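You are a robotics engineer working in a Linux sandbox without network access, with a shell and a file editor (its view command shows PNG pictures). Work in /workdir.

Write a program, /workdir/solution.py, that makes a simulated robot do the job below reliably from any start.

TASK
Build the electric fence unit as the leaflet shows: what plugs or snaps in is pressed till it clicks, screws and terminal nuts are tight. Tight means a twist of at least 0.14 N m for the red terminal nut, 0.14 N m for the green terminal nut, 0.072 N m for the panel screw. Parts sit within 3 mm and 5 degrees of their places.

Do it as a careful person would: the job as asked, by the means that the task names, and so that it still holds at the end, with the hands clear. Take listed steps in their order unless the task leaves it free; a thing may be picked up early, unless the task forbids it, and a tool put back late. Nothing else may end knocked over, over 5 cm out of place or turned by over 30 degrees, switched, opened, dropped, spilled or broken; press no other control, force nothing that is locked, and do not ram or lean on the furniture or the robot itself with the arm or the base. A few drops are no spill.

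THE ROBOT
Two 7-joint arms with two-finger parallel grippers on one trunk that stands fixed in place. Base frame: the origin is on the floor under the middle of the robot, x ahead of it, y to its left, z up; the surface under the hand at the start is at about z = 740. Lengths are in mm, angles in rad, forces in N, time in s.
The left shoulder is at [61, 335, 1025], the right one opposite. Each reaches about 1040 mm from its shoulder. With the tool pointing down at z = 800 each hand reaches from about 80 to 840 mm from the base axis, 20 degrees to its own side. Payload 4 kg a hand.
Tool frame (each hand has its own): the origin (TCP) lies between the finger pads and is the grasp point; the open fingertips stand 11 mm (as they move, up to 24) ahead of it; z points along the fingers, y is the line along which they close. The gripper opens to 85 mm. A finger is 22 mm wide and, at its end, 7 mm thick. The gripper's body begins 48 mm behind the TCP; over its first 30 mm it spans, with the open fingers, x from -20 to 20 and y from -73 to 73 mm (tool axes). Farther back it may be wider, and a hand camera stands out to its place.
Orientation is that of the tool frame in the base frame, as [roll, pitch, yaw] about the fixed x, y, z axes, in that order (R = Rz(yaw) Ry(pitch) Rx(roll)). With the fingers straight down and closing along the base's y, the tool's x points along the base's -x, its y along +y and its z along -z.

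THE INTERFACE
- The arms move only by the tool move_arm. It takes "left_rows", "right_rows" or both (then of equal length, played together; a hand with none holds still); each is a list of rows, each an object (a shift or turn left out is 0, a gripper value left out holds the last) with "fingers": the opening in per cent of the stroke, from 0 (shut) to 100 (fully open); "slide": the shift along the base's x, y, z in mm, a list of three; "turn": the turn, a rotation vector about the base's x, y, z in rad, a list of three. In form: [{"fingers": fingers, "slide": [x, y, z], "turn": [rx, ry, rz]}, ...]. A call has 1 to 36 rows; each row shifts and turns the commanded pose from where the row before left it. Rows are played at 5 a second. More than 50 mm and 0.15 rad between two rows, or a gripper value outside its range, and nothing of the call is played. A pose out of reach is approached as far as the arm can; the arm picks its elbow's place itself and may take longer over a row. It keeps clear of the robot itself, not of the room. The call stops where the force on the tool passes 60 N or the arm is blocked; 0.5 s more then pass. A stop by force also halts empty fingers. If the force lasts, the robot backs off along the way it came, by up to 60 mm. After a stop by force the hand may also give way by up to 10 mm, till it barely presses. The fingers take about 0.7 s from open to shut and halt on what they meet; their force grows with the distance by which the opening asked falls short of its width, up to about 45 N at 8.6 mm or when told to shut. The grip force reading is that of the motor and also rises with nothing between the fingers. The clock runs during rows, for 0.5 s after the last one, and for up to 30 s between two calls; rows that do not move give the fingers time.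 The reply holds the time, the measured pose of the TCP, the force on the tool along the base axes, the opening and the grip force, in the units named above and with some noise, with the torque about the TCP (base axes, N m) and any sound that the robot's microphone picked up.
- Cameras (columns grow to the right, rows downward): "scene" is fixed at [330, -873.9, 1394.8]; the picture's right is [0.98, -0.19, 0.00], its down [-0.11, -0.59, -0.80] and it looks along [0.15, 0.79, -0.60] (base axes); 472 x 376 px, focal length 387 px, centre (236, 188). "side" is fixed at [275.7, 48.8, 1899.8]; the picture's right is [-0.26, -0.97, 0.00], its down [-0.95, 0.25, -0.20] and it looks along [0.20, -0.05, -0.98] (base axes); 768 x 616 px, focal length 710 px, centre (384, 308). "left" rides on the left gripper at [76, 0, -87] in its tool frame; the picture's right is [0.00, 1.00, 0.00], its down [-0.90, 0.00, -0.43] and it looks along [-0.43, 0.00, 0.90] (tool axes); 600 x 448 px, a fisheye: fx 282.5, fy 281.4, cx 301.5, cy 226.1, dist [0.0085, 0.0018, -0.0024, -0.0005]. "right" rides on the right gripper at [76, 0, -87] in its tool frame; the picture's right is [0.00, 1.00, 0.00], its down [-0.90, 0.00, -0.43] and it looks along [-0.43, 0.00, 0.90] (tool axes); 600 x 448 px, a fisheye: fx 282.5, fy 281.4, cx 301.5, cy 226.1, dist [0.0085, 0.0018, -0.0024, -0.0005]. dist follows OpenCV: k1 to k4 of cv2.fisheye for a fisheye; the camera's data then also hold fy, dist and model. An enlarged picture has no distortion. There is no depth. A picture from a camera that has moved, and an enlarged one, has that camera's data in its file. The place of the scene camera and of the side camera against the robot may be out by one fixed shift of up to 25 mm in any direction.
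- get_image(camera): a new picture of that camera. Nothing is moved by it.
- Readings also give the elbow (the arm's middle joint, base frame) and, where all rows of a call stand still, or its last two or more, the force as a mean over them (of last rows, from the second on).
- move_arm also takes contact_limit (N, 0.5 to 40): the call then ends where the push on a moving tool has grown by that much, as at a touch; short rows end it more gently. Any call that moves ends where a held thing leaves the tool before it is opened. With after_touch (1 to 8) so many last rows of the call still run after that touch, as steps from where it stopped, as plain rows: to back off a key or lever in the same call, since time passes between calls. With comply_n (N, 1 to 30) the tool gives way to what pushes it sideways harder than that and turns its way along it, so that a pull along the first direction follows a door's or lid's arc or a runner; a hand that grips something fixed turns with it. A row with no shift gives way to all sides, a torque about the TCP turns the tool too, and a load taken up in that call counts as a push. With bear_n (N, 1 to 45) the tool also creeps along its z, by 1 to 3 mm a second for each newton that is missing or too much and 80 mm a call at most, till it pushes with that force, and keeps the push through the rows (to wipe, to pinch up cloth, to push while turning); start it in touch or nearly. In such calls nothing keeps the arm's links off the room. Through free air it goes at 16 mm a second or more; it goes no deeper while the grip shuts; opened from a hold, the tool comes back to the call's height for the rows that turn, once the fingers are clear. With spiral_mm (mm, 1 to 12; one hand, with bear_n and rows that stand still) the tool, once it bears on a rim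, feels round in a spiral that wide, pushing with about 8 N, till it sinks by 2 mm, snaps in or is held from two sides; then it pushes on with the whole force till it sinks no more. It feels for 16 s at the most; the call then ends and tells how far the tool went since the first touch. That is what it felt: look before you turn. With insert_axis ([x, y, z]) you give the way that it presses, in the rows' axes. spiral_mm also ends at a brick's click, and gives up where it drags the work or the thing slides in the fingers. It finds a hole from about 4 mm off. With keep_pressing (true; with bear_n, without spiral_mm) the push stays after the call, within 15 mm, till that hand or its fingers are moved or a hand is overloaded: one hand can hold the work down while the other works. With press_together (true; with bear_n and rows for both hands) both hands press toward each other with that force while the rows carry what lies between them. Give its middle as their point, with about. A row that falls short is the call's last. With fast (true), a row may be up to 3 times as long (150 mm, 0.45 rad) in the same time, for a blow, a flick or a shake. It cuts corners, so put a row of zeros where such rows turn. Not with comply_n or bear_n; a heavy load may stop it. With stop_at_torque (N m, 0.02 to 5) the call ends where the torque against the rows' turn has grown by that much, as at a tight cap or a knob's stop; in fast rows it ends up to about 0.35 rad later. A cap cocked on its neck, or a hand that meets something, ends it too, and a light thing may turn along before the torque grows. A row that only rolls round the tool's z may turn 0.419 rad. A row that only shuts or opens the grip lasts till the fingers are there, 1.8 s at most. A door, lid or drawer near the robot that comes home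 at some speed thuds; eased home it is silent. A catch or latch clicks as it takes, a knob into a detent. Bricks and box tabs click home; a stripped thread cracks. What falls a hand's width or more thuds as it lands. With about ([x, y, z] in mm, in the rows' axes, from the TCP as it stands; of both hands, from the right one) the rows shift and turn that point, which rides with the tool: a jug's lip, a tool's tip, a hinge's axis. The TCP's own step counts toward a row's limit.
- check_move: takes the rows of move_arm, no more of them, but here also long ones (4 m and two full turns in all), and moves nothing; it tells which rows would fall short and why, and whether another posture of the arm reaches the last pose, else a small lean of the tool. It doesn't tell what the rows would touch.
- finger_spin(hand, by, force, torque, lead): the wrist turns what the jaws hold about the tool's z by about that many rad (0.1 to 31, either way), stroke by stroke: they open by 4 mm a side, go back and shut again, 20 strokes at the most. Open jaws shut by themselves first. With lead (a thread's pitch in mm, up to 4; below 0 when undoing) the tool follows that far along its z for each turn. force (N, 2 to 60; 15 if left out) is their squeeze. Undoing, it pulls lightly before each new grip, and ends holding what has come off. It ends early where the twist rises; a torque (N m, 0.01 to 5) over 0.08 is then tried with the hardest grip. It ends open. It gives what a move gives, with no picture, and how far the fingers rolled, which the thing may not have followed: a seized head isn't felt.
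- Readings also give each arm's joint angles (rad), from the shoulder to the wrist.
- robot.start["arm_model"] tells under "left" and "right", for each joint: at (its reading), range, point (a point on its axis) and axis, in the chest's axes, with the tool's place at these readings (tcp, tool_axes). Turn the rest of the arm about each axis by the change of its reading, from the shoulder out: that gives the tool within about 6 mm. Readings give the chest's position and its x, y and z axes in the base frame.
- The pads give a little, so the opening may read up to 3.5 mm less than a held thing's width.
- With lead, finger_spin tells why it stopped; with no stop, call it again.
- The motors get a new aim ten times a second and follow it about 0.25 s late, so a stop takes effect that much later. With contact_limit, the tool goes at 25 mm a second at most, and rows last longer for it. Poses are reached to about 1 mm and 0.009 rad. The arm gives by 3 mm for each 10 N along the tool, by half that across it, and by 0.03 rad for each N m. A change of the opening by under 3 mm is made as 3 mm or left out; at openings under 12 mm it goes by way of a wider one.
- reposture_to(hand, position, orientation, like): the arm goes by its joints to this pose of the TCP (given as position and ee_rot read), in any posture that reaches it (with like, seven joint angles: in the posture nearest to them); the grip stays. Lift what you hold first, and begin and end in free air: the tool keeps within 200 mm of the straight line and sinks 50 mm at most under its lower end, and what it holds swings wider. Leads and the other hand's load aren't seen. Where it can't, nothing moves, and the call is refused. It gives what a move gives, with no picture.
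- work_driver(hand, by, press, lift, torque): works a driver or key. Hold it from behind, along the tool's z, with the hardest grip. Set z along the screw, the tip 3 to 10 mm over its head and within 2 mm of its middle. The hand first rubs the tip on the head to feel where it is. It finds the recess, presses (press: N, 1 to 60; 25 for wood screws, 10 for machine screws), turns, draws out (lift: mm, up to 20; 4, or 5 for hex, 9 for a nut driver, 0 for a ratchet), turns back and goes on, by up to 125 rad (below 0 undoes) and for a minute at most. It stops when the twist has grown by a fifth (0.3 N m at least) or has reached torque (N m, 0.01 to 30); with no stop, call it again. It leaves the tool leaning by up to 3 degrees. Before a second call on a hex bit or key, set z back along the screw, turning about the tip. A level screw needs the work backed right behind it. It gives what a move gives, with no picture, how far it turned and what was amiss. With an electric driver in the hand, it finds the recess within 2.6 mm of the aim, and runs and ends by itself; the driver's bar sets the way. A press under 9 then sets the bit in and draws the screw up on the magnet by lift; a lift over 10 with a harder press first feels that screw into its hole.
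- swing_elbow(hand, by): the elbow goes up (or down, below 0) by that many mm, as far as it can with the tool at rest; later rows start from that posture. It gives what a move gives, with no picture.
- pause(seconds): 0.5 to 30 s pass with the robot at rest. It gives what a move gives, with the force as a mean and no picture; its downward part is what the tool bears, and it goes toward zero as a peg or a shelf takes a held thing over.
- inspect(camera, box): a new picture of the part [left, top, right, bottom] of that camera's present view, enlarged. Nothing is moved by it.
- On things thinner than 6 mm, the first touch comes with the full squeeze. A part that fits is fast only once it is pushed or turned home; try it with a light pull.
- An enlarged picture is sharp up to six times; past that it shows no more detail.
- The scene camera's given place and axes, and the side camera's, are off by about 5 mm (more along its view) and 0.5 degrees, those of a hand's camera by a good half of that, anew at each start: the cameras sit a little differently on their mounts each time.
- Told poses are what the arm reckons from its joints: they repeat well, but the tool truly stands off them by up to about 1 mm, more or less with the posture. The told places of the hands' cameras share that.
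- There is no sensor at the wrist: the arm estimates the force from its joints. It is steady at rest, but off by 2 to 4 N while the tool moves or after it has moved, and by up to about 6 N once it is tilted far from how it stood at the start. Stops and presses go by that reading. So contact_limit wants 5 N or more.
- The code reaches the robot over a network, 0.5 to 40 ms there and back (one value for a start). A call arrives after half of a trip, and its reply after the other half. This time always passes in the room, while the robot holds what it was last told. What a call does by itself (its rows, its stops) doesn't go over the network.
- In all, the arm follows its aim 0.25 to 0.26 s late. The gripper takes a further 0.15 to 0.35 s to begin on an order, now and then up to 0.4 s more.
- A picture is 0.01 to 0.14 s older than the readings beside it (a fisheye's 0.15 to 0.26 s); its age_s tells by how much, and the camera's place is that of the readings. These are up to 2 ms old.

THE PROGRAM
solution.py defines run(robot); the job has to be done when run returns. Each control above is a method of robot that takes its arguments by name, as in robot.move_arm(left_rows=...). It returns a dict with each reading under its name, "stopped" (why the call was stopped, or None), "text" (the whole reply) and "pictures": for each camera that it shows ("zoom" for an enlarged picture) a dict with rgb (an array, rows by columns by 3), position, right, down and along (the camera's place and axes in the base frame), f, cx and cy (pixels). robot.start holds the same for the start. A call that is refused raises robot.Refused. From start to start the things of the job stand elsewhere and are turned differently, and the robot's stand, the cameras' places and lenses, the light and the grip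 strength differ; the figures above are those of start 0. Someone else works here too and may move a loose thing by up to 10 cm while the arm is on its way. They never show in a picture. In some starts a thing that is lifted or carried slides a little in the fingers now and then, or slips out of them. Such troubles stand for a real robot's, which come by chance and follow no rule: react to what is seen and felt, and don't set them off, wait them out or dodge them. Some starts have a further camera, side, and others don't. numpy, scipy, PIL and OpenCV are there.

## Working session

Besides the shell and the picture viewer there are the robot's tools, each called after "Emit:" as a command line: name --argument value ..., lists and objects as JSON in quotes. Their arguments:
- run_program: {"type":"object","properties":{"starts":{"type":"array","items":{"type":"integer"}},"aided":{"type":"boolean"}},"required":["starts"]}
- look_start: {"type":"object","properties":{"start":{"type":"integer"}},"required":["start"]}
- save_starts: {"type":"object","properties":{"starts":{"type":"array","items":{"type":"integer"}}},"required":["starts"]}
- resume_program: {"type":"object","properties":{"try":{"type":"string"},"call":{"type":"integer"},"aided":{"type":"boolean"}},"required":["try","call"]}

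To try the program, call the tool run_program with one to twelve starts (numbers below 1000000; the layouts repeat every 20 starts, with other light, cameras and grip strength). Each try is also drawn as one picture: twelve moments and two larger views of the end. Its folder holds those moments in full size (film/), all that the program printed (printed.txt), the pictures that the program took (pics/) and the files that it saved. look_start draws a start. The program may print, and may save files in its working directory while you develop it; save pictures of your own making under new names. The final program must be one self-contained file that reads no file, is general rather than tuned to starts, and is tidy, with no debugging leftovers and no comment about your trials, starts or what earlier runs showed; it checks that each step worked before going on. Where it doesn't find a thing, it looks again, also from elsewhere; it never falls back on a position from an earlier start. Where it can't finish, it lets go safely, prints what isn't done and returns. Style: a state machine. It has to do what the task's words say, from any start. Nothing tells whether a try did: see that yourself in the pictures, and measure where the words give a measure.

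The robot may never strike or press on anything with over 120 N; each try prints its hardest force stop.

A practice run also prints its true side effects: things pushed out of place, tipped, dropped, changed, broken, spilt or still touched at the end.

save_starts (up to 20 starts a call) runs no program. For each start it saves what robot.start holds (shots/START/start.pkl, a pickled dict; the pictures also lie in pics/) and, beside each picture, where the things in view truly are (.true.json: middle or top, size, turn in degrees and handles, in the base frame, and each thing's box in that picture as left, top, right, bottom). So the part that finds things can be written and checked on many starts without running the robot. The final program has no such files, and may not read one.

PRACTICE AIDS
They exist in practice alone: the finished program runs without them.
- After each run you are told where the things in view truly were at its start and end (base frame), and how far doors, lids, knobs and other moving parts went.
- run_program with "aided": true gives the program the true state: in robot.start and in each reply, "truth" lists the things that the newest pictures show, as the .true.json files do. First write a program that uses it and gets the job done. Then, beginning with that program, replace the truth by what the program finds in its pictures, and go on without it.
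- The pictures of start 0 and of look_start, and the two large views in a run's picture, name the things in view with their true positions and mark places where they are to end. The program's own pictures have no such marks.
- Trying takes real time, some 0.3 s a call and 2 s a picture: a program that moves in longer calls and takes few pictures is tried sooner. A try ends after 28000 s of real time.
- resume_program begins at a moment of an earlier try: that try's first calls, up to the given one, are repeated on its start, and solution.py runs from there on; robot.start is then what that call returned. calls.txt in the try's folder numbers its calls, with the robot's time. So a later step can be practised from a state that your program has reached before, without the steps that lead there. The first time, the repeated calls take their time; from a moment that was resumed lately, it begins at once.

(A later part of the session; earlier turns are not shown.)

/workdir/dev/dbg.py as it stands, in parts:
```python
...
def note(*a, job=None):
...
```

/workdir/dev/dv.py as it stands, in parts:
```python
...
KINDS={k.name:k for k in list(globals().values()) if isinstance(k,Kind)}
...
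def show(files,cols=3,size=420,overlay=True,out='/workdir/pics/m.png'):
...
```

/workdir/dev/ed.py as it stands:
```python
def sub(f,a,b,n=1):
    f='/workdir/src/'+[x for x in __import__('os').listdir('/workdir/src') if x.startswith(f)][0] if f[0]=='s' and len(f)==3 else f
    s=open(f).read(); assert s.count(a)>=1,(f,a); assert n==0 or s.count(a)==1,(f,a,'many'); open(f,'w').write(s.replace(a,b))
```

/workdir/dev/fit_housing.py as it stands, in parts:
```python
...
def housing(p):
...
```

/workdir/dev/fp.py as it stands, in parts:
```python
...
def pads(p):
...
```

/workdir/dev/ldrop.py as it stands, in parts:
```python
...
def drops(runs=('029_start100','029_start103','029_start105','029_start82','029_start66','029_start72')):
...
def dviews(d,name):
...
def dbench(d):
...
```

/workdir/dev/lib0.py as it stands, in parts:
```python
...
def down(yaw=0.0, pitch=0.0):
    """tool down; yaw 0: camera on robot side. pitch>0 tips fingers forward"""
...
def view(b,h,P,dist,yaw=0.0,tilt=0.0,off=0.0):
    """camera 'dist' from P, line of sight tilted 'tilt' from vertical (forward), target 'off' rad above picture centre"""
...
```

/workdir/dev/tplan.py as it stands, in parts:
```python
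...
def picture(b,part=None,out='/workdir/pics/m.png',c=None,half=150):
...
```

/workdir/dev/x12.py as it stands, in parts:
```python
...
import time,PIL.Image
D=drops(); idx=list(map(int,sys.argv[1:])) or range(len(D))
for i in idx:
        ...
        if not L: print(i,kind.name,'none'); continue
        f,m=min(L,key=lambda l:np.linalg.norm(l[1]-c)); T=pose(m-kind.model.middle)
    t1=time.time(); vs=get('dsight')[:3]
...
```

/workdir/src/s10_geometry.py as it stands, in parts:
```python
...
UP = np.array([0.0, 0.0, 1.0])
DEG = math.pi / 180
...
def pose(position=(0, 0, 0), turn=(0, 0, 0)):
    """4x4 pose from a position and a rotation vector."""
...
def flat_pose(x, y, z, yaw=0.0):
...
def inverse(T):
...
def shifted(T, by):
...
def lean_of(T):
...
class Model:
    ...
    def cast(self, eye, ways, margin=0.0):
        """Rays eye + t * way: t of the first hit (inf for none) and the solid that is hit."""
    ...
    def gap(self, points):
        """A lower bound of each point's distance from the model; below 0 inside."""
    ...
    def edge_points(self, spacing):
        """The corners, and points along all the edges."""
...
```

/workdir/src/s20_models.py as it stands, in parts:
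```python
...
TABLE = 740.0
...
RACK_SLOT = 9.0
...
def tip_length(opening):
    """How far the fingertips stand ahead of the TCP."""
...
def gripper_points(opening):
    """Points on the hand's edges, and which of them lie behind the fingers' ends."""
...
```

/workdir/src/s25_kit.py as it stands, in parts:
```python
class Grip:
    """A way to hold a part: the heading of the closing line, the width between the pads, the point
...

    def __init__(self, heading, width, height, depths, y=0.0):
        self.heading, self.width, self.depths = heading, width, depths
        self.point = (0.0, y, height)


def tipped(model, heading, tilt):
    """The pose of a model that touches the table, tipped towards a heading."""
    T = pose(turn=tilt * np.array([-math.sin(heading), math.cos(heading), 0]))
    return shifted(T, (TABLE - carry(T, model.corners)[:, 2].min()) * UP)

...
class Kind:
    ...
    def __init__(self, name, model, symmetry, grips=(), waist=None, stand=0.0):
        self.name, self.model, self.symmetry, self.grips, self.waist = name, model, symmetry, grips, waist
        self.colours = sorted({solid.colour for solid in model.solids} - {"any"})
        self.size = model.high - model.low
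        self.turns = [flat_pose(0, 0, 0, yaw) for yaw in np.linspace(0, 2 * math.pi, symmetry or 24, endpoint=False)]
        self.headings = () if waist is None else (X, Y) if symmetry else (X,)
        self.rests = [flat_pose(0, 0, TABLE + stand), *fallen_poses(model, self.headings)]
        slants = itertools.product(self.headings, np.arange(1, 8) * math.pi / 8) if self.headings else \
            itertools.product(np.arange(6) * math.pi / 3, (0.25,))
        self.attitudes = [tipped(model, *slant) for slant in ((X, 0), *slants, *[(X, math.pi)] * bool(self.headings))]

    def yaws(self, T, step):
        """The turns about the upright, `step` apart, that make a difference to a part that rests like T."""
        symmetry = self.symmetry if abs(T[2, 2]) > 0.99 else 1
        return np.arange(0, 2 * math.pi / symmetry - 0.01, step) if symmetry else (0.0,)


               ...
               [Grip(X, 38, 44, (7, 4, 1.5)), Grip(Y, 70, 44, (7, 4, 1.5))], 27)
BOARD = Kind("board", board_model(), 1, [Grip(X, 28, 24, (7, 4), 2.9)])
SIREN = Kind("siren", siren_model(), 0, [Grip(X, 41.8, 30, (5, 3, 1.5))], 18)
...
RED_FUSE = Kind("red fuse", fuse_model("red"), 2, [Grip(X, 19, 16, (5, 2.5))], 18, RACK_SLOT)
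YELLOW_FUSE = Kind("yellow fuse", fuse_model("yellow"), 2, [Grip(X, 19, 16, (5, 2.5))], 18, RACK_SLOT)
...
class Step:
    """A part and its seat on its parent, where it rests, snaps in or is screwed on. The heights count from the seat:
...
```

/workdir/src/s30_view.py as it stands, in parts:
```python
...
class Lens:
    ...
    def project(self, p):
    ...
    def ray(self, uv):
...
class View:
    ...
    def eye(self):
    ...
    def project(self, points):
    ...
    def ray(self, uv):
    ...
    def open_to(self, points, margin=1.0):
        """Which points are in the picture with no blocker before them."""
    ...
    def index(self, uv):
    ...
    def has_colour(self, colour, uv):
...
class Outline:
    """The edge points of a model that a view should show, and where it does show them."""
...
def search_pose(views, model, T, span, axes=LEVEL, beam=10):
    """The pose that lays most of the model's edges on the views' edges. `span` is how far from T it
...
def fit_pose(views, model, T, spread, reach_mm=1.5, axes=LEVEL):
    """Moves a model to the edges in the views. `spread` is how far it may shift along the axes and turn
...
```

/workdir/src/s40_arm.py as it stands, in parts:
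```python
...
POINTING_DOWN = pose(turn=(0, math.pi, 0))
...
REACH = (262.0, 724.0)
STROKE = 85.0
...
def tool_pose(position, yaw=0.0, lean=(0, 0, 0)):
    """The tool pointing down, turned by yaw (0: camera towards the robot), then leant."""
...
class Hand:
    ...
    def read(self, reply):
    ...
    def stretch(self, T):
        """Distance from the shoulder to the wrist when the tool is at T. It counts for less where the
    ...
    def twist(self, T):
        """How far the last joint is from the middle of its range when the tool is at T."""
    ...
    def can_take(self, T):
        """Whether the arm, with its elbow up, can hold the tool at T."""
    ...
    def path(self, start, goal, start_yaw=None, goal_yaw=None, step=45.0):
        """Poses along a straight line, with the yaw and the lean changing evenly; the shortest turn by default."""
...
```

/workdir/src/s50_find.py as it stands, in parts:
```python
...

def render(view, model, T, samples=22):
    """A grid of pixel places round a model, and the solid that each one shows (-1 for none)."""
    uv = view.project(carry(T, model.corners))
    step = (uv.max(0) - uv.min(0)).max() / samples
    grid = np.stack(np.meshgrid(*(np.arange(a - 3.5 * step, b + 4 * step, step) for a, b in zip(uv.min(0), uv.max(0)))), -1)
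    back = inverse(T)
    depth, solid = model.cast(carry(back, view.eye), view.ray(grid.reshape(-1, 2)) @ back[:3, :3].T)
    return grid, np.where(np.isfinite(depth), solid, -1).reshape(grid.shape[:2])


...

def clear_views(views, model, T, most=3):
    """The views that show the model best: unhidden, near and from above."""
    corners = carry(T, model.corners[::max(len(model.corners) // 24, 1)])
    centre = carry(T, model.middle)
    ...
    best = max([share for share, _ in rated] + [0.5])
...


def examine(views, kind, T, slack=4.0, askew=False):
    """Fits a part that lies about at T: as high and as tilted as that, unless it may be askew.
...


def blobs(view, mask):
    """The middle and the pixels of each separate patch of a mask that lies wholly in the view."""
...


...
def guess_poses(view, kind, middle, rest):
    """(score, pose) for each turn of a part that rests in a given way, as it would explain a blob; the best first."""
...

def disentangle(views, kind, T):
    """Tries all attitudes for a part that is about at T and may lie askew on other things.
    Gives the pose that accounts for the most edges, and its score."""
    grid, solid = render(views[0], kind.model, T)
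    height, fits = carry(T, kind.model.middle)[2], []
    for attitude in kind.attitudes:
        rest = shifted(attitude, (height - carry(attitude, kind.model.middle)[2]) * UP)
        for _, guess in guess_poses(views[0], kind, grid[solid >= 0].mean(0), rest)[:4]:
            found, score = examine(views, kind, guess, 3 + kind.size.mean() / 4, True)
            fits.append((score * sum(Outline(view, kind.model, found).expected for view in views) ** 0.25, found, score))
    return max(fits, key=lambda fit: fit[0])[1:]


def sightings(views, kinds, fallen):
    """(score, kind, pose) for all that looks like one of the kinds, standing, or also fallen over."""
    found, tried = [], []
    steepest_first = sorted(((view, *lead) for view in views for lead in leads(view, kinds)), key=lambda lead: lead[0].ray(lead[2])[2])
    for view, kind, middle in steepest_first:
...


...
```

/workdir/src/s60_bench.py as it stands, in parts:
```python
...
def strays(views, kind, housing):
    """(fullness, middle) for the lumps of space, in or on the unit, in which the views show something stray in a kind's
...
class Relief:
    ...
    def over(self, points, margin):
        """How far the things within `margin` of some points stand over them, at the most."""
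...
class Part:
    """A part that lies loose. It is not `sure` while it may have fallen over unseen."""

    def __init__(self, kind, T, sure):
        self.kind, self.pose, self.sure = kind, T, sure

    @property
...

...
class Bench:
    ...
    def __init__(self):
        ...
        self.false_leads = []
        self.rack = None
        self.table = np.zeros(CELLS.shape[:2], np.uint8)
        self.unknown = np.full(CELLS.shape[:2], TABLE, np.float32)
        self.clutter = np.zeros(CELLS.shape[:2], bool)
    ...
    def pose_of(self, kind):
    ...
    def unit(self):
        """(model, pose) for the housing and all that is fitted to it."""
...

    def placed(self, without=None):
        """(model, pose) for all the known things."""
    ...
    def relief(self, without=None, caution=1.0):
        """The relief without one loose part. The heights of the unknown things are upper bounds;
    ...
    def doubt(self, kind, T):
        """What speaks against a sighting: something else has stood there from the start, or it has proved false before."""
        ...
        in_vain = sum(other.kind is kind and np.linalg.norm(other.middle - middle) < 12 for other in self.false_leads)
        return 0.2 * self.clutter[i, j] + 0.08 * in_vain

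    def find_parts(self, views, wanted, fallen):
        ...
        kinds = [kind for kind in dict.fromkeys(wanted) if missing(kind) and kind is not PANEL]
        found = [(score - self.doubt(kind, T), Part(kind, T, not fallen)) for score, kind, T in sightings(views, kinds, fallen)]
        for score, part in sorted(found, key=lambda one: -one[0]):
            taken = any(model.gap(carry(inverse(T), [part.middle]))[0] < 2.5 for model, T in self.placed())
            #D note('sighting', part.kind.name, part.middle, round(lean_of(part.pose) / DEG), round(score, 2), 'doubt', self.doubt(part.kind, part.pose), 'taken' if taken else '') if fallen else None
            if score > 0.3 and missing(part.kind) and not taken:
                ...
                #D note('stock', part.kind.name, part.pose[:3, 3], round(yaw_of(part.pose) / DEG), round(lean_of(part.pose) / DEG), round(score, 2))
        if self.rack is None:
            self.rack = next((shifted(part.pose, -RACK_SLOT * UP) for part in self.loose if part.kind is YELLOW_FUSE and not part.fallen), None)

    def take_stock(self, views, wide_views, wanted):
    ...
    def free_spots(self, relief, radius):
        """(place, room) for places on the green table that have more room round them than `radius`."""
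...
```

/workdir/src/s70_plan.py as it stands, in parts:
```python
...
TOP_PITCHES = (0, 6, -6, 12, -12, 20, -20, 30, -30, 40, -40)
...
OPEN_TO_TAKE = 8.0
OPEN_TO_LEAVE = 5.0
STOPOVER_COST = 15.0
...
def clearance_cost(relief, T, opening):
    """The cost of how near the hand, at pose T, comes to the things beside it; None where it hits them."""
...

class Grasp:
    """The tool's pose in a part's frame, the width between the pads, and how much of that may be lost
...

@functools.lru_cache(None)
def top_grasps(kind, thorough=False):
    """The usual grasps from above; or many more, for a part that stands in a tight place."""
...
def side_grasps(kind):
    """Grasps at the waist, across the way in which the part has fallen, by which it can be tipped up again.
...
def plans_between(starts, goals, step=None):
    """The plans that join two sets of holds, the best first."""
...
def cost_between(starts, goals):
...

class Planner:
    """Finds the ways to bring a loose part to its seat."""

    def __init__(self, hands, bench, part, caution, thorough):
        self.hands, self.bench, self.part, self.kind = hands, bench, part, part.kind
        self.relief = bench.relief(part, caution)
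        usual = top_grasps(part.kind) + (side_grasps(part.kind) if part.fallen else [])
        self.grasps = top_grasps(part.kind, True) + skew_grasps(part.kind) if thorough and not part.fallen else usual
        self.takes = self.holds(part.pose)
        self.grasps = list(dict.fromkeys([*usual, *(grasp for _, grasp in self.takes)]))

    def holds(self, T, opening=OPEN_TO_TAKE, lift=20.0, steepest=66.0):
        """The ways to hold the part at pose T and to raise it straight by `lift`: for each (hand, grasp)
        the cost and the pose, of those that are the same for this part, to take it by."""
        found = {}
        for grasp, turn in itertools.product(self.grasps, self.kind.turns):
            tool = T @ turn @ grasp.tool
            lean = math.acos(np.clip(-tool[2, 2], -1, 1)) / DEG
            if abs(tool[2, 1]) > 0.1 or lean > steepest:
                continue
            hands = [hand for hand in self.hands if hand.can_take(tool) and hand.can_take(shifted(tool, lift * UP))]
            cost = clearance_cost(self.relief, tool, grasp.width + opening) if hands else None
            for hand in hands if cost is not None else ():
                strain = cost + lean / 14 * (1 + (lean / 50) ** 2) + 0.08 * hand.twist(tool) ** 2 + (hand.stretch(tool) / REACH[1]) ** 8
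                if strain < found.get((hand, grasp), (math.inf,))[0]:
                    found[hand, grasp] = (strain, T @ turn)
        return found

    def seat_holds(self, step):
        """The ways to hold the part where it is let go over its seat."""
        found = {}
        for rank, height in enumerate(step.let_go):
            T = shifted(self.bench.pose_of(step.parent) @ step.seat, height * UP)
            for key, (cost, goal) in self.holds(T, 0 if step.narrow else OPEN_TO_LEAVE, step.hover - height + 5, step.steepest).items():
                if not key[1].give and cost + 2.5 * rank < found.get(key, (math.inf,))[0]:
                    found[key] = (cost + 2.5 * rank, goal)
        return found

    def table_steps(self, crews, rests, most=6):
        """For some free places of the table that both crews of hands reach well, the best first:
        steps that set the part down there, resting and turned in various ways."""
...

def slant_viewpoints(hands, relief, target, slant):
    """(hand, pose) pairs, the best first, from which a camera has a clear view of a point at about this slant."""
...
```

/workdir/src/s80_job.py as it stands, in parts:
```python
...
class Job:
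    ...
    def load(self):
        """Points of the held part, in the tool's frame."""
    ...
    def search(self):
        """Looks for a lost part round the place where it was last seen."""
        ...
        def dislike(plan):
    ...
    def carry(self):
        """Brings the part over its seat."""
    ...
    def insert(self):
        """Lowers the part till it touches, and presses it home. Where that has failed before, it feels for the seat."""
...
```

```bash
cd /workdir && tail -1 /tmp/a.txt; python3 - <<'E'
import sys; sys.path.insert(0,'dev')
from ed import sub
old=open('old/src_1750/s50_find.py').read(); s=open('src/s50_find.py').read()
s=s[:s.index('def examine(')]+old[old.index('def examine('):old.index('def blobs(')]+s[s.index('def blobs('):]
s=s[:s.index('def render(')]+'''def render(view, model, T, samples=22, unhidden=False):
    """A grid of pixel places round a model, and the solid that each one shows (-1 for none)."""
    uv = view.project(carry(T, model.corners))
    step = (uv.max(0) - uv.min(0)).max() / samples
    grid = np.stack(np.meshgrid(*(np.arange(a - 3.5 * step, b + 4 * step, step) for a, b in zip(uv.min(0), uv.max(0)))), -1)
    back, ways = inverse(T), view.ray(grid.reshape(-1, 2))
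    depth, solid = model.cast(carry(back, view.eye), ways @ back[:3, :3].T)
    shown = np.isfinite(depth)
    if unhidden:
        shown[shown] = view.open_to(view.eye + depth[shown, None] * ways[shown], -0.5)
    return grid, np.where(shown, solid, -1).reshape(grid.shape[:2])


def colour_match(view, model, grid, solid):
    """0 to 1: how far a rendered model has its colours in the picture."""
    colours = np.array([s.colour for s in model.solids] + ["any"])[solid]
    patches = {colour: grid[colours == colour] for colour in set(colours.ravel()) - {"any"}}
    matches = [view.has_colour(colour, uv).mean() for colour, uv in patches.items()]
    return np.average(matches, weights=[math.sqrt(len(uv)) for uv in patches.values()]) if patches else 0.0


def agreement(view, model, grid, solid):
    """0 to 1: how far a rendered model has its colours in the picture, with bare ground round it."""
    inside = (solid >= 0).astype(np.uint8)
    ring = grid[cv2.dilate(inside, np.ones((7, 7))) > cv2.dilate(inside, np.ones((3, 3)))]
    colours = {model.solids[k].colour for k in np.unique(solid[solid >= 0])} - {"any"}
    alike = np.any([view.has_colour(colour, ring) for colour in colours], 0)
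    apart = np.where(view.has_colour("ground", ring), 1, 0.5 * ~alike).mean() if colours else 0.0
    return colour_match(view, model, grid, solid) * (0.2 + 0.8 * apart)


'''+s[s.index('def clear_views('):]
s=s[:s.index('def disentangle(')]+'''def disentangle(views, kind, T):
    """Tries all attitudes for a part that is about at T and may lie askew on other things.
    Gives the pose that accounts for the most edges, and its score."""
    model, slack, fits = kind.model, 4 + kind.size.mean() / 4, []
    grid, solid = render(views[0], model, T)
    for attitude in kind.attitudes:
        rest = shifted(attitude, (carry(T, model.middle) - carry(attitude, model.middle)) * UP)
        for _, guess in guess_poses(views[0], kind, grid[solid >= 0].mean(0), rest)[:4]:
            guess = search_pose(views, model, guess, (slack, slack, slack, 0.2))
            found, share = fit_pose(views, model, guess, (3, 3, 3, 0.15, 0.15, 0.2), slack / 3)
            score = share * np.mean([colour_match(view, model, *render(view, model, found, unhidden=True)) for view in views])
            fits.append((score * sum(Outline(view, model, found).expected for view in views) ** 0.5, found, score))
    #D note('    askew', *(f'{lean_of(T) / DEG:.0f}:{w:.1f}/{s:.2f}' for w, T, s in sorted(fits, key=lambda fit: -fit[0])[:12:2]))
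    return max(fits, key=lambda fit: fit[0])[1:]


'''+s[s.index('def sightings('):]
open('src/s50_find.py','w').write(s)
E
cd dev && sed -i 's/^D=drops()/debug(); D=drops()/; s/f,m=min(L,key=lambda l:np.linalg.norm(l\[1\]-c)); /f,m=min(L,key=lambda l:np.linalg.norm(l[1]-c)); m=m if np.linalg.norm(m-c)<(28 if kind.size.max()>40 else 12) else c+(2,2,4); /' x12.py && (python3 x12.py 3 7 20 26 29 31 22 25 > /tmp/a.txt 2>&1 &  python3 x12.py 18 32 38 9 > /tmp/b.txt 2>&1; wait); cat /tmp/a.txt /tmp/b.txt
```

```text
38 panel full 0.00 start err [  4. -45.   4.] end err [ 0. -0.  0.] tilt 20 20 score 0.65 0+25s
3 screw full 0.86 start err [2. 2. 4.] end err [ 0.  0. -1.] tilt 68 67 score 0.71 3+11s
7 screw full 1.00 start err [2. 2. 4.] end err [-2.  1. -1.] tilt 1 21 score 0.68 3+11s
20 screw full 1.00 start err [2. 2. 4.] end err [ 1. -1. -1.] tilt 69 78 score 0.45 3+10s
26 siren full 0.94 start err [ -9. -19.   8.] end err [-30. -31.  -2.] tilt 107 102 score 0.25 1+27s
29 siren full 0.98 start err [ 2. -1. -4.] end err [ 0. -1. -3.] tilt 60 126 score 0.22 1+28s
31 siren full 1.00 start err [-4. -5. 12.] end err [ 0. -1.  0.] tilt 0 0 score 0.56 1+30s
22 transformer full 1.00 start err [  6. -15.   4.] end err [ 1.  1. -1.] tilt 90 90 score 0.49 0+67s
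25 board full 1.00 start err [ 1.  6. -7.] end err [ 0.  0. -0.] tilt 8 8 score 0.54 0+24s
18 black rocker full 0.58 start err [2. 2. 4.] end err [ 0. -0. -0.] tilt 51 49 score 0.69 1+57s
32 relay full 0.66 start err [-1.  0.  9.] end err [ 5. -1.  0.] tilt 50 39 score 0.37 1+47s
38 panel full 0.00 start err [  4. -45.   4.] end err [ 0. -0.  0.] tilt 20 20 score 0.80 0+31s
9 display full 0.65 start err [-3. -3.  2.] end err [-1.  0. -1.] tilt 74 75 score 0.67 1+69s
```

```bash
cd /workdir/dev && cat > x13.py <<'E'
from ldrop import *
D=drops(); out=[]
for i in map(int,sys.argv[1:]):
    d=D[i]; F=pickle.load(open(f'/tmp/fit{i}.pk','rb')); b=dbench(d)
    for v in dviews(d,'dsight')[:3]:
        v.blockers=[x for x in v.blockers if x[0].high[2]<30 and x[0].low[2]<-50]+b.unit(); v.items=[(KINDS[d['kind']].model,F)]; v.file=str(i); out.append(v)
show(out,6,270)
E
python3 x13.py 26 29 32 7 20 22
```

```text
(no output)
```

View /workdir/pics/m.png

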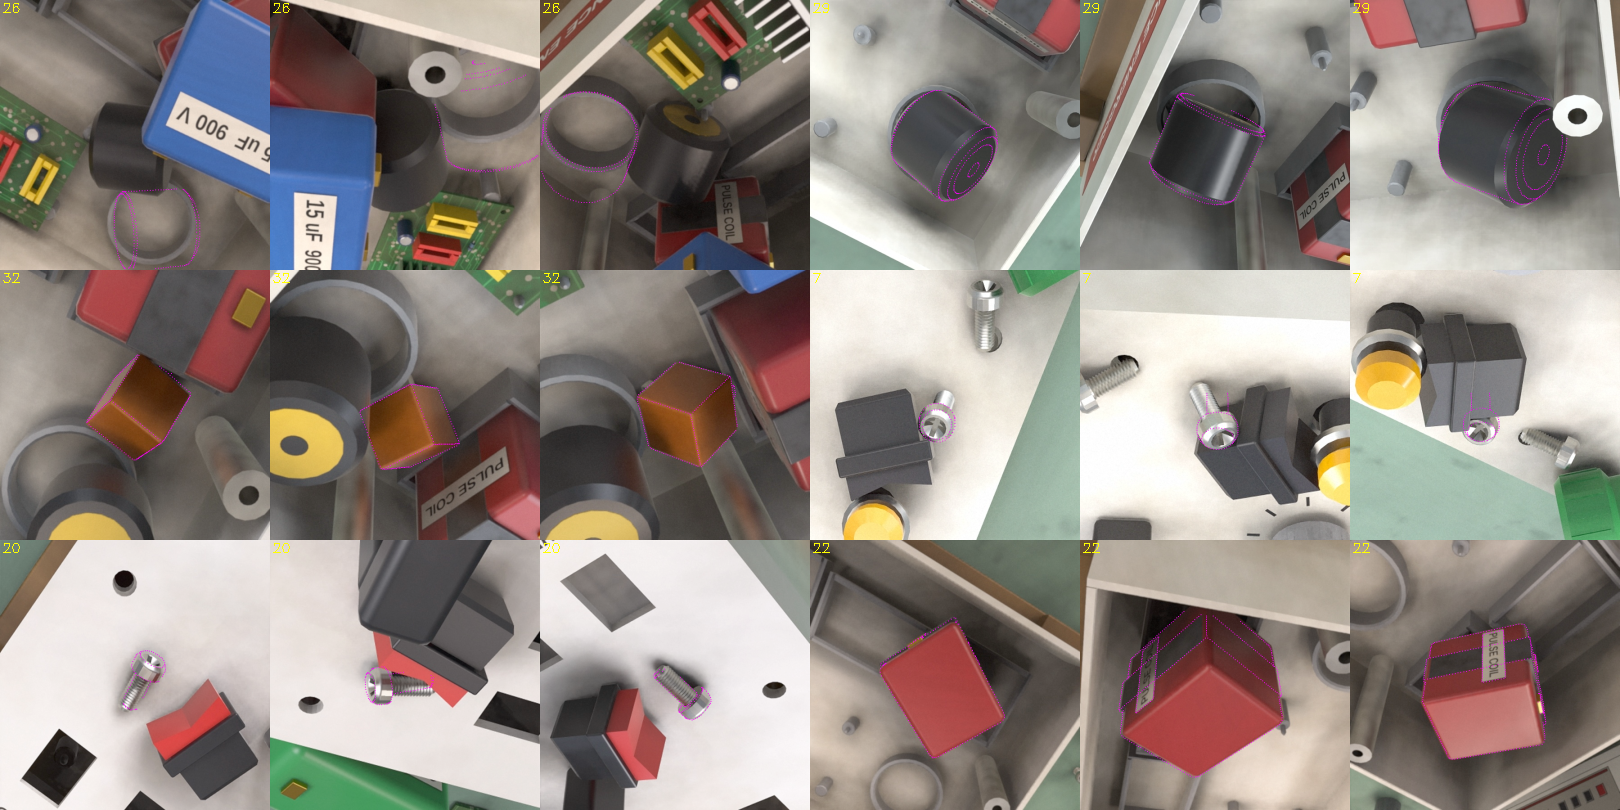

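```bash
cd /workdir; python3 - <<'E'
import re,glob,collections
R=collections.defaultdict(list)
for f in glob.glob('runs/028_*/log.txt'):
    L=open(f).read().split('\n')
    for i,l in enumerate(L):
        m=re.match(r'\d+ == take (.*)',l)
        if m and L[i+1].strip().startswith('~') and L[i+2].strip().startswith('~'):
            F=[[float(x) for x in re.search(r'F \[(.*?)\]',L[i+k]).group(1).split()] for k in (1,2)]
            w=float(re.search(r' w ([\d.]+)',L[i+1]).group(1))
            R[m.group(1)].append((round(F[1][2]-F[0][2],1),w))
for k,v in R.items(): print(k,'dFz',sorted(x[0] for x in v),'\n      w',sorted(x[1] for x in v))
E
```

```text
transformer dFz [-9.9, -8.2, -7.2, -6.9, -6.4, -6.0, -5.6, -5.3, -5.2, -5.1, -5.0, -4.5] 
      w [44.0, 44.0, 44.0, 44.0, 44.0, 44.1, 49.9, 50.0, 50.0, 50.0, 50.1, 50.2]
capacitor dFz [-4.0, -3.9, -3.7, -2.6, -2.6, -2.4, -1.8, -1.5, -1.5, -1.5, -1.4, -0.6, -0.6, -0.4] 
      w [29.9, 30.0, 30.0, 30.0, 30.0, 30.0, 30.0, 30.0, 30.0, 30.0, 30.0, 30.1, 54.0, 54.0]
battery dFz [-5.8, -5.5, -4.4, -4.4, -4.4, -4.2, -3.8, -2.8, -2.6, -2.3, -0.1] 
      w [37.9, 37.9, 38.0, 38.0, 38.0, 38.0, 38.0, 38.1, 38.1, 38.1, 38.1]
board dFz [-5.2, -4.0, -3.4, -3.3, -2.2, -2.2, -1.8, -1.8, -1.5, -0.8, -0.3] 
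      w [27.9, 27.9, 27.9, 28.0, 28.0, 28.0, 28.0, 28.1, 28.1, 28.1, 28.1]
siren dFz [-3.7, -3.3, -2.3, -1.9, -1.8, -0.6, -0.2, 1.5] 
      w [40.5, 41.1, 41.2, 41.5, 41.6, 41.6, 42.0, 42.0]
relay dFz [-3.4, -3.0, -2.9, -2.7, -2.6, -2.5, -2.3, -2.1, -2.0, -1.8, -1.7, -1.7, -1.5, -0.6, -0.1] 
      w [21.9, 21.9, 22.0, 22.0, 22.0, 22.1, 22.1, 22.1, 22.1, 22.1, 22.1, 22.1, 22.1, 22.1, 23.2]
red fuse dFz [-3.7, -2.2, -1.7, -1.4, -1.2, -0.9, -0.5, -0.2] 
      w [18.8, 18.8, 18.8, 18.8, 18.8, 18.9, 18.9, 18.9]
yellow fuse dFz [-4.0, -3.0, -2.0, -0.4, -0.1, 0.3] 
      w [18.8, 18.8, 18.9, 18.9, 18.9, 18.9]
panel dFz [-5.8, -5.3, -4.7, -4.6, -4.4, -3.7] 
      w [15.9, 16.0, 16.0, 16.1, 16.1, 16.1]
screw dFz [-3.2, -3.1, -2.8, -2.5, -2.4, -2.4, -2.0, -1.7, -1.4, -1.2, -0.6, -0.1] 
      w [8.7, 8.7, 8.7, 8.7, 8.8, 8.8, 8.8, 8.8, 8.8, 8.8, 8.8, 8.8]
red rocker dFz [-4.2, -3.3, -2.1, -1.3, 0.6] 
      w [16.4, 17.6, 24.0, 24.0, 24.0]
black rocker dFz [-4.5, -3.8, -3.4, -3.0, -2.9, -2.5, -2.3, -2.2, -1.7, -1.2, -1.1, -1.0, -0.7, -0.4, -0.1, 0.2, 0.4, 0.5] 
      w [17.7, 20.7, 20.8, 23.9, 23.9, 23.9, 24.0, 24.0, 24.0, 24.0, 24.0, 24.0, 24.0, 24.0, 24.0, 24.0, 24.0, 24.0]
knob dFz [-2.5, -0.4, -0.4] 
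      w [21.6, 22.0, 22.4]
lamp dFz [-2.9, -2.8, -1.5, -0.1] 
      w [14.5, 14.7, 14.9, 15.5]
display dFz [-2.2, -1.9, -1.0, -0.7] 
      w [27.9, 27.9, 50.0, 50.1]
red nut dFz [-4.2, -2.4, -1.2] 
      w [25.5, 25.7, 26.0]
green nut dFz [-1.7, -1.1, -0.9] 
      w [25.1, 25.5, 26.0]
```

```bash
cd /workdir && python3 - <<'E'
import sys; sys.path.insert(0,'dev')
from ed import sub
# kit
sub('s25','''    def __init__(self, heading, width, height, depths, y=0.0):
        self.heading, self.width, self.depths = heading, width, depths
        self.point = (0.0, y, height)


def tipped(model, heading, tilt):
    """The pose of a model that touches the table, tipped towards a heading."""
    T = pose(turn=tilt * np.array([-math.sin(heading), math.cos(heading), 0]))
''','''    def __init__(self, heading, width, height, depths, at=(0, 0)):
        self.heading, self.width, self.depths = heading, width, depths
        self.point = (*at, height)


def tipped(model, heading, tilt, T=np.eye(4)):
    """The pose of a model that is tipped from T towards a heading, and touches the table."""
    T = pose(turn=tilt * np.array([-math.sin(heading), math.cos(heading), 0])) @ T
''')
sub('s25','[Grip(X, 28, 24, (7, 4), 2.9)]','[Grip(X, 28, 24, (7, 4), (0, 2.9))]')
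s=open('src/s25_kit.py').read()
a=s.index('        slants = itertools'); b=s.index('\n    def yaws')
s=s[:a]+'''
    def attitudes(self):
        """Poses that cover all the ways in which a part may lie askew. One that is too flat to fall over only slants."""
        if not self.headings:
            return [tipped(self.model, k * math.pi / 3, 0.25 * (k > 0)) for k in range(7)]
        return [tipped(self.model, heading, k * math.pi / 8) for heading in self.headings for k in range(9) if k % 8 or heading == X]
'''+s[b:]
open('src/s25_kit.py','w').write(s)
sub('s50','for attitude in kind.attitudes:','for attitude in kind.attitudes():')

# bench
sub('s60','''    """A part that lies loose. It is not `sure` while it may have fallen over unseen."""

    def __init__(self, kind, T, sure):
        self.kind, self.pose, self.sure = kind, T, sure
''','''    """A part that lies loose. It is not `sure` while it may have fallen over unseen, and `askew` on top of other things."""

    def __init__(self, kind, T, sure):
        self.kind, self.pose, self.sure, self.askew = kind, T, sure, False
''')
sub('s60','''        self.rack = None
        self.table''','''        self.rack = None
        self.slots = {}
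        self.table''')
sub('s60','''    def placed(self''','''    def is_over_unit(self, point):
        return (np.abs(carry(inverse(self.housing), point)[:2]) < (90, 125)).all()

    def placed(self''')
sub('s60','+ 0.08 * in_vain','+ 0.12 * in_vain')
sub('s60','''        found = [(score - self.doubt(kind, T), Part(kind, T, not fallen)) for score, kind, T in sightings(views, kinds, fallen)]
        for score, part in sorted(found, key=lambda one: -one[0]):
            taken = any(model.gap(carry(inverse(T), [part.middle]))[0] < 2.5 for model, T in self.placed())
''','''        found = sightings(views, kinds, fallen)
        for kind in kinds if fallen else ():
            found += [(0.2 + fullness / 2, kind, pose(middle - kind.model.middle)) for fullness, middle in strays(views, kind, self.housing)]
        found = [(score - self.doubt(kind, T), Part(kind, T, not fallen)) for score, kind, T in found]
        for score, part in sorted(found, key=lambda one: -one[0]):
            taken = any(other.kind.model.gap(carry(inverse(other.pose), [part.middle]))[0] < 2.5 for other in self.loose)
''')
sub('s60','''        if self.rack is None:
            self.rack = next((shifted(part.pose, -RACK_SLOT * UP) for part in self.loose if part.kind is YELLOW_FUSE and not part.fallen), None)
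''','''        if not fallen:
            self.slots = {part.kind: part.pose for part in self.loose if part.kind in (RED_FUSE, YELLOW_FUSE)}
            self.rack = shifted(self.slots[YELLOW_FUSE], -RACK_SLOT * UP) if YELLOW_FUSE in self.slots else None
''')

# planner
s=open('src/s70_plan.py').read()
a=s.index('class Grasp:'); b=s.index('@functools.lru_cache(None)\ndef side_grasps')
s=s[:a]+'''def opening_for(tool, width, more):
    """How far to open round a part; the further, the more the closing line slopes, as the hand comes straight down."""
    return min(width + more + 2 * round(15 * abs(tool[2, 1])), STROKE)


class Grasp:
    """The tool's pose in a part's frame, and the width between the pads. In a `rough` grasp the part
    may turn or slip between them."""

    def __init__(self, tool, width, cost, rough):
        self.tool, self.width, self.cost, self.rough = tool, width, cost, rough

    def fits(self, opening):
        return 2 < opening < self.width + 4 if self.rough else -4 < opening - self.width < 2.5

    def is_like(self, other):
        return np.allclose(self.tool[:3, :3], other.tool[:3, :3], atol=0.12) and np.allclose(self.tool[:3, 3], other.tool[:3, 3], atol=2.5)


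def vary_grip(kind, grip, pitches, offsets, cost, lying=None):
    """The grasps that a grip allows at which nothing but the pads touches the part. The grip is in the part's frame;
    or it is a rough one, in the frame in which the part has the pose `lying`."""
    rough = lying is not None
    frame = (inverse(lying) if rough else np.eye(4)) @ pose(grip.point)
    flips = (0, math.pi) if kind.symmetry == 1 or rough else (0,)
    for (rank, depth), pitch, offset, flip in itertools.product(enumerate(grip.depths), pitches, offsets, flips):
        tool = (frame @ flat_pose(0, 0, 0, grip.heading - math.pi / 2 + flip) @ pose(turn=(0, pitch * DEG, 0))
                @ POINTING_DOWN @ pose((offset, 0, depth - tip_length(grip.width))))
        gaps = [kind.model.gap(carry(tool, gripper_points(grip.width + more)[0])).min() for more in (3, OPEN_TO_TAKE)]
        if gaps[0] > 0.8 and gaps[1] > 1.5:
            yield Grasp(tool, grip.width, cost + 0.8 * rank + (offset / 5.5) ** 2, rough)


@functools.lru_cache(None)
def top_grasps(kind, thorough=False):
    """The usual grasps from above; or many more, for a part that stands in a tight place."""
    pitches, offsets = (range(-54, 55, 3), (0, 5, -5, 9, -9)) if thorough else (TOP_PITCHES, (0, 6, -6))
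    return [grasp for choice, grip in enumerate(kind.grips) for grasp in vary_grip(kind, grip, pitches, offsets, 0.5 * choice + thorough)]


def rough_grasps(kind, T):
    """Grasps from above, at any heading, for a part that lies anyhow at T: good enough to lift it out. The best
    ones close on it where it is narrow, and reach down to where it no longer widens."""
    points, middle, grasps = carry(T, kind.model.edge_points(2.0)), carry(T, kind.model.middle)[:2], []
    headings = np.arange(12) * math.pi / 12
    ways = np.stack([np.cos(headings), np.sin(headings)], 1)
    places = (points[:, :2] - middle) @ ways.T
    spans = np.ptp(places, axis=0)
    for rank, depth in enumerate(np.minimum(np.ptp(points[:, 2]) * np.array([0.8, 0.6, 0.4, 0.25]), (20, 14, 9, 6))):
        tips = points[:, 2].max() - depth
        for heading, way, span, upper in zip(headings, ways, spans, places[points[:, 2] > tips - 0.5].T):
            grip = Grip(heading, round(np.ptp(upper)), tips + 3, (3,), middle + way * (upper.min() + upper.max()) / 2)
            cost = 0.8 * rank + 10 * (1 - grip.width / span) + 8 * math.log(span / spans.min())
            if 3 < grip.width < STROKE - OPEN_TO_TAKE:
                grasps += vary_grip(kind, grip, range(-48, 49, 4), (0, 7, -7), cost, T)
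    return grasps


'''+s[b:]
a=s.index('class Planner:'); b=s.index('def slant_viewpoints')
s=s[:a]+'''class Planner:
    """Finds the ways to bring a loose part to its seat. `dislike` gives an added cost for a hand and a grasp."""

    def __init__(self, hands, bench, part, caution, dislike):
        self.hands, self.bench, self.part, self.kind, self.dislike = hands, bench, part, part.kind, dislike
        self.relief = bench.relief(part, caution)

    def holds(self, T, grasps, more=OPEN_TO_TAKE, lift=20.0, steepest=66.0, roll=0.1, turns=None):
        """The ways to hold the part at pose T and to raise it straight by `lift`: for each (hand, grasp)
        the cost and the pose, of those that are the same for this part, to take it by."""
        found = {}
        for grasp, turn in itertools.product(grasps, turns or self.kind.turns):
            tool = T @ turn @ grasp.tool
            lean = math.acos(min(max(-tool[2, 2], -1), 1)) / DEG
            if abs(tool[2, 1]) > roll or lean > steepest:
                continue
            hands = [hand for hand in self.hands if hand.can_take(tool) and hand.can_take(shifted(tool, lift * UP))]
            cost = clearance_cost(self.relief, tool, opening_for(tool, grasp.width, more)) if hands else None
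            for hand in hands if cost is not None else ():
                strain = (cost + lean / 14 * (1 + (lean / 50) ** 2) + 12 * abs(tool[2, 1])
                          + 0.08 * hand.twist(tool) ** 2 + (hand.stretch(tool) / REACH[1]) ** 8)
                if strain < found.get((hand, grasp), (math.inf,))[0]:
                    found[hand, grasp] = (strain, T @ turn)
        return found

    def takes(self, grasps, turns=None):
        """The ways to take the part from where it lies."""
        holds = self.holds(self.part.pose, grasps, roll=0.45 if self.part.askew else 0.1, turns=turns)
        return {key: (cost + self.dislike(*key), T) for key, (cost, T) in holds.items()}

    def seat_holds(self, step, grasps):
        """The ways to hold the part where it is let go over its seat."""
        found = {}
        for rank, height in enumerate(step.let_go):
            T = shifted(self.bench.pose_of(step.parent) @ step.seat, height * UP)
            holds = self.holds(T, grasps, 0 if step.narrow else OPEN_TO_LEAVE, step.hover - height + 5, step.steepest)
            for key, (cost, goal) in holds.items():
                if cost + 2.5 * rank < found.get(key, (math.inf,))[0]:
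                    found[key] = (cost + 2.5 * rank, goal)
        return found

    def table_steps(self, holds, rests, most):
        """For some free places of the table that a hand of each set of holds reaches well, the best first:
        steps that set the part down there, resting and turned in various ways."""
        def awkwardness(spot, room):
            T = tool_pose((*spot, TABLE + 40))
            return (max(min(abs(hand.stretch(T) - 480) for hand in crew) for crew in crews)
                    + 0.2 * np.linalg.norm(spot - self.bench.housing[:2, 3]) - 3 * self.part.fallen * min(room, 90))

        model, crews, tried = self.kind.model, [{hand for hand, _ in ways} for ways in holds], []
        poses = [flat_pose(0, 0, 0, yaw) @ rest for rest in rests for yaw in self.kind.yaws(rest, math.pi / 4)]
        poses = [shifted(T, carry(T, model.middle) * (-1, -1, 0)) for T in poses]
        outline = model.edge_points(6.0)
        spots = self.bench.free_spots(self.relief, self.kind.size[:2].min() / 2 + 25)
        for spot, _ in sorted(spots, key=lambda spot: awkwardness(*spot)):
            if len(tried) < most and all(np.linalg.norm(spot - other) > 60 for other in tried):
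                seats = [shifted(T, (*spot, 0)) for T in poses]
                steps = [Step(self.kind, None, seat, 0, 25) for seat in seats if self.relief.over(carry(seat, outline), 12) <= 1]
                if steps:
                    tried.append(spot)
                    yield steps

    def stopovers(self, takes, seats, grasps):
        """Plans to free places of the table from which the part can go on to its seat, if need be by being
        tipped further up there. A part that has fallen may be laid on its side, too; a fuse stands only in its slot."""
        rests = [] if self.kind.stand else [flat_pose(0, 0, TABLE)]
        rests += [rest for rest in self.kind.rests if self.part.fallen and abs(lean_of(rest) - math.pi / 2) < 0.3]
        slots = [Step(kind, None, T, 7, 25) for kind, T in self.bench.slots.items() if kind is self.kind and self.part.fallen]
        for steps in self.table_steps([takes, seats], rests, 6):
            steps += slots
            there = {step: self.holds(step.seat, grasps) for step in steps}
            to_go = {step: cost_between(there[step], seats) for step in steps}
            for _ in range(2):
                to_go = {step: min(to_go[step], *(STOPOVER_COST + cost_between(there[step], there[other]) + to_go[other] for other in steps))
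                         for step in steps}
            plans = [plan for step in steps if to_go[step] < math.inf for plan in plans_between(takes, there[step], step)[:2]]
            yield from sorted(plans, key=lambda plan: plan.cost + to_go[plan.step])[:4]

    def to_seat(self, step, thorough):
        """The plans for a step, the best first: to the seat at one go, then by way of a stopover."""
        usual = top_grasps(self.kind) + (side_grasps(self.kind) if self.part.fallen else [])
        takes = self.takes(top_grasps(self.kind, True) if thorough else usual)
        grasps = list(dict.fromkeys([*usual, *(grasp for _, grasp in takes)]))
        seats = self.seat_holds(step, grasps)
        #D note('  holds', len(takes), len(seats), len(plans_between(takes, seats, step)))
        yield from plans_between(takes, seats, step)[:8]
        if takes and seats:
            yield from self.stopovers(takes, seats, grasps)

    def aside(self, grasps, tumble):
        """Plans that take the part by a rough grasp to a free place, and set it down there as it lies; or tipped, to tumble."""
        takes = self.takes(grasps, self.kind.turns[:1])
        takes = {key: takes[key] for key in sorted(takes, key=lambda key: key[1].cost + takes[key][0])[:60]}
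        #D note('  rough', len(grasps), len(takes))
        tips = [(k * math.pi / 4, 0.9) for k in range(8)] if tumble else [(0, 0)]
        rests = [shifted(tipped(self.kind.model, *tip, self.part.pose), (2 + 6 * tumble) * UP) for tip in tips]
        for steps in self.table_steps([takes], rests, 3) if takes else ():
            there = {step: self.holds(step.seat, {grasp for _, grasp in takes}, roll=0.3) for step in steps}
            plans = [plan for step in steps for plan in plans_between(takes, there[step], step)[:2]]
            yield from sorted(plans, key=lambda plan: plan.cost)[:6]


def plans_for(hands, bench, part, step, dislike, bold, tumble):
    """All the plans for a step, in the order in which to try them. In a tight place they take less caution towards
    the things that cannot be made out, and none if `bold`. A part that has no way to its seat is first set aside."""
    planners = [Planner(hands, bench, part, caution, dislike) for caution in (1, 0.6, 0)[:2 + bold]]
    if not (part.askew and part.kind.headings):
        for planner in planners:
            yield from planner.to_seat(step, False)
            if planner is not planners[0] and not part.fallen:
                yield from planner.to_seat(step, True)
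    grasps = rough_grasps(part.kind, part.pose)
    for tip, planner in itertools.product((True, False) if tumble else (False,), planners):
        yield from planner.aside(grasps, tip)


'''+s[b:]
open('src/s70_plan.py','w').write(s)
sub('s25','''        self.name, self.model, self.symmetry, self.grips, self.waist = name, model, symmetry, grips, waist
''','''        self.name, self.model, self.symmetry, self.grips, self.waist, self.stand = name, model, symmetry, grips, waist, stand
''')
E
grep -n "give" src/*.py
```

```text
src/s30_view.py:200:    """Least squares that ignores outliers; x has a prior of mean 0 and the given spread."""
src/s30_view.py:212:    """T, turned about a centre and shifted, both in the given axes (columns)."""
src/s40_arm.py:234:        """A picture; enlarged to a box, or to just hold `points`, if given. The arm must be at rest."""
src/s50_find.py:84:    """(score, pose) for each turn of a part that rests in a given way, as it would explain a blob; the best first."""
src/s70_plan.py:122:    """Finds the ways to bring a loose part to its seat. `dislike` gives an added cost for a hand and a grasp."""
src/s80_job.py:124:        if share >= 0.3 and not self.plan.grasp.give:
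```

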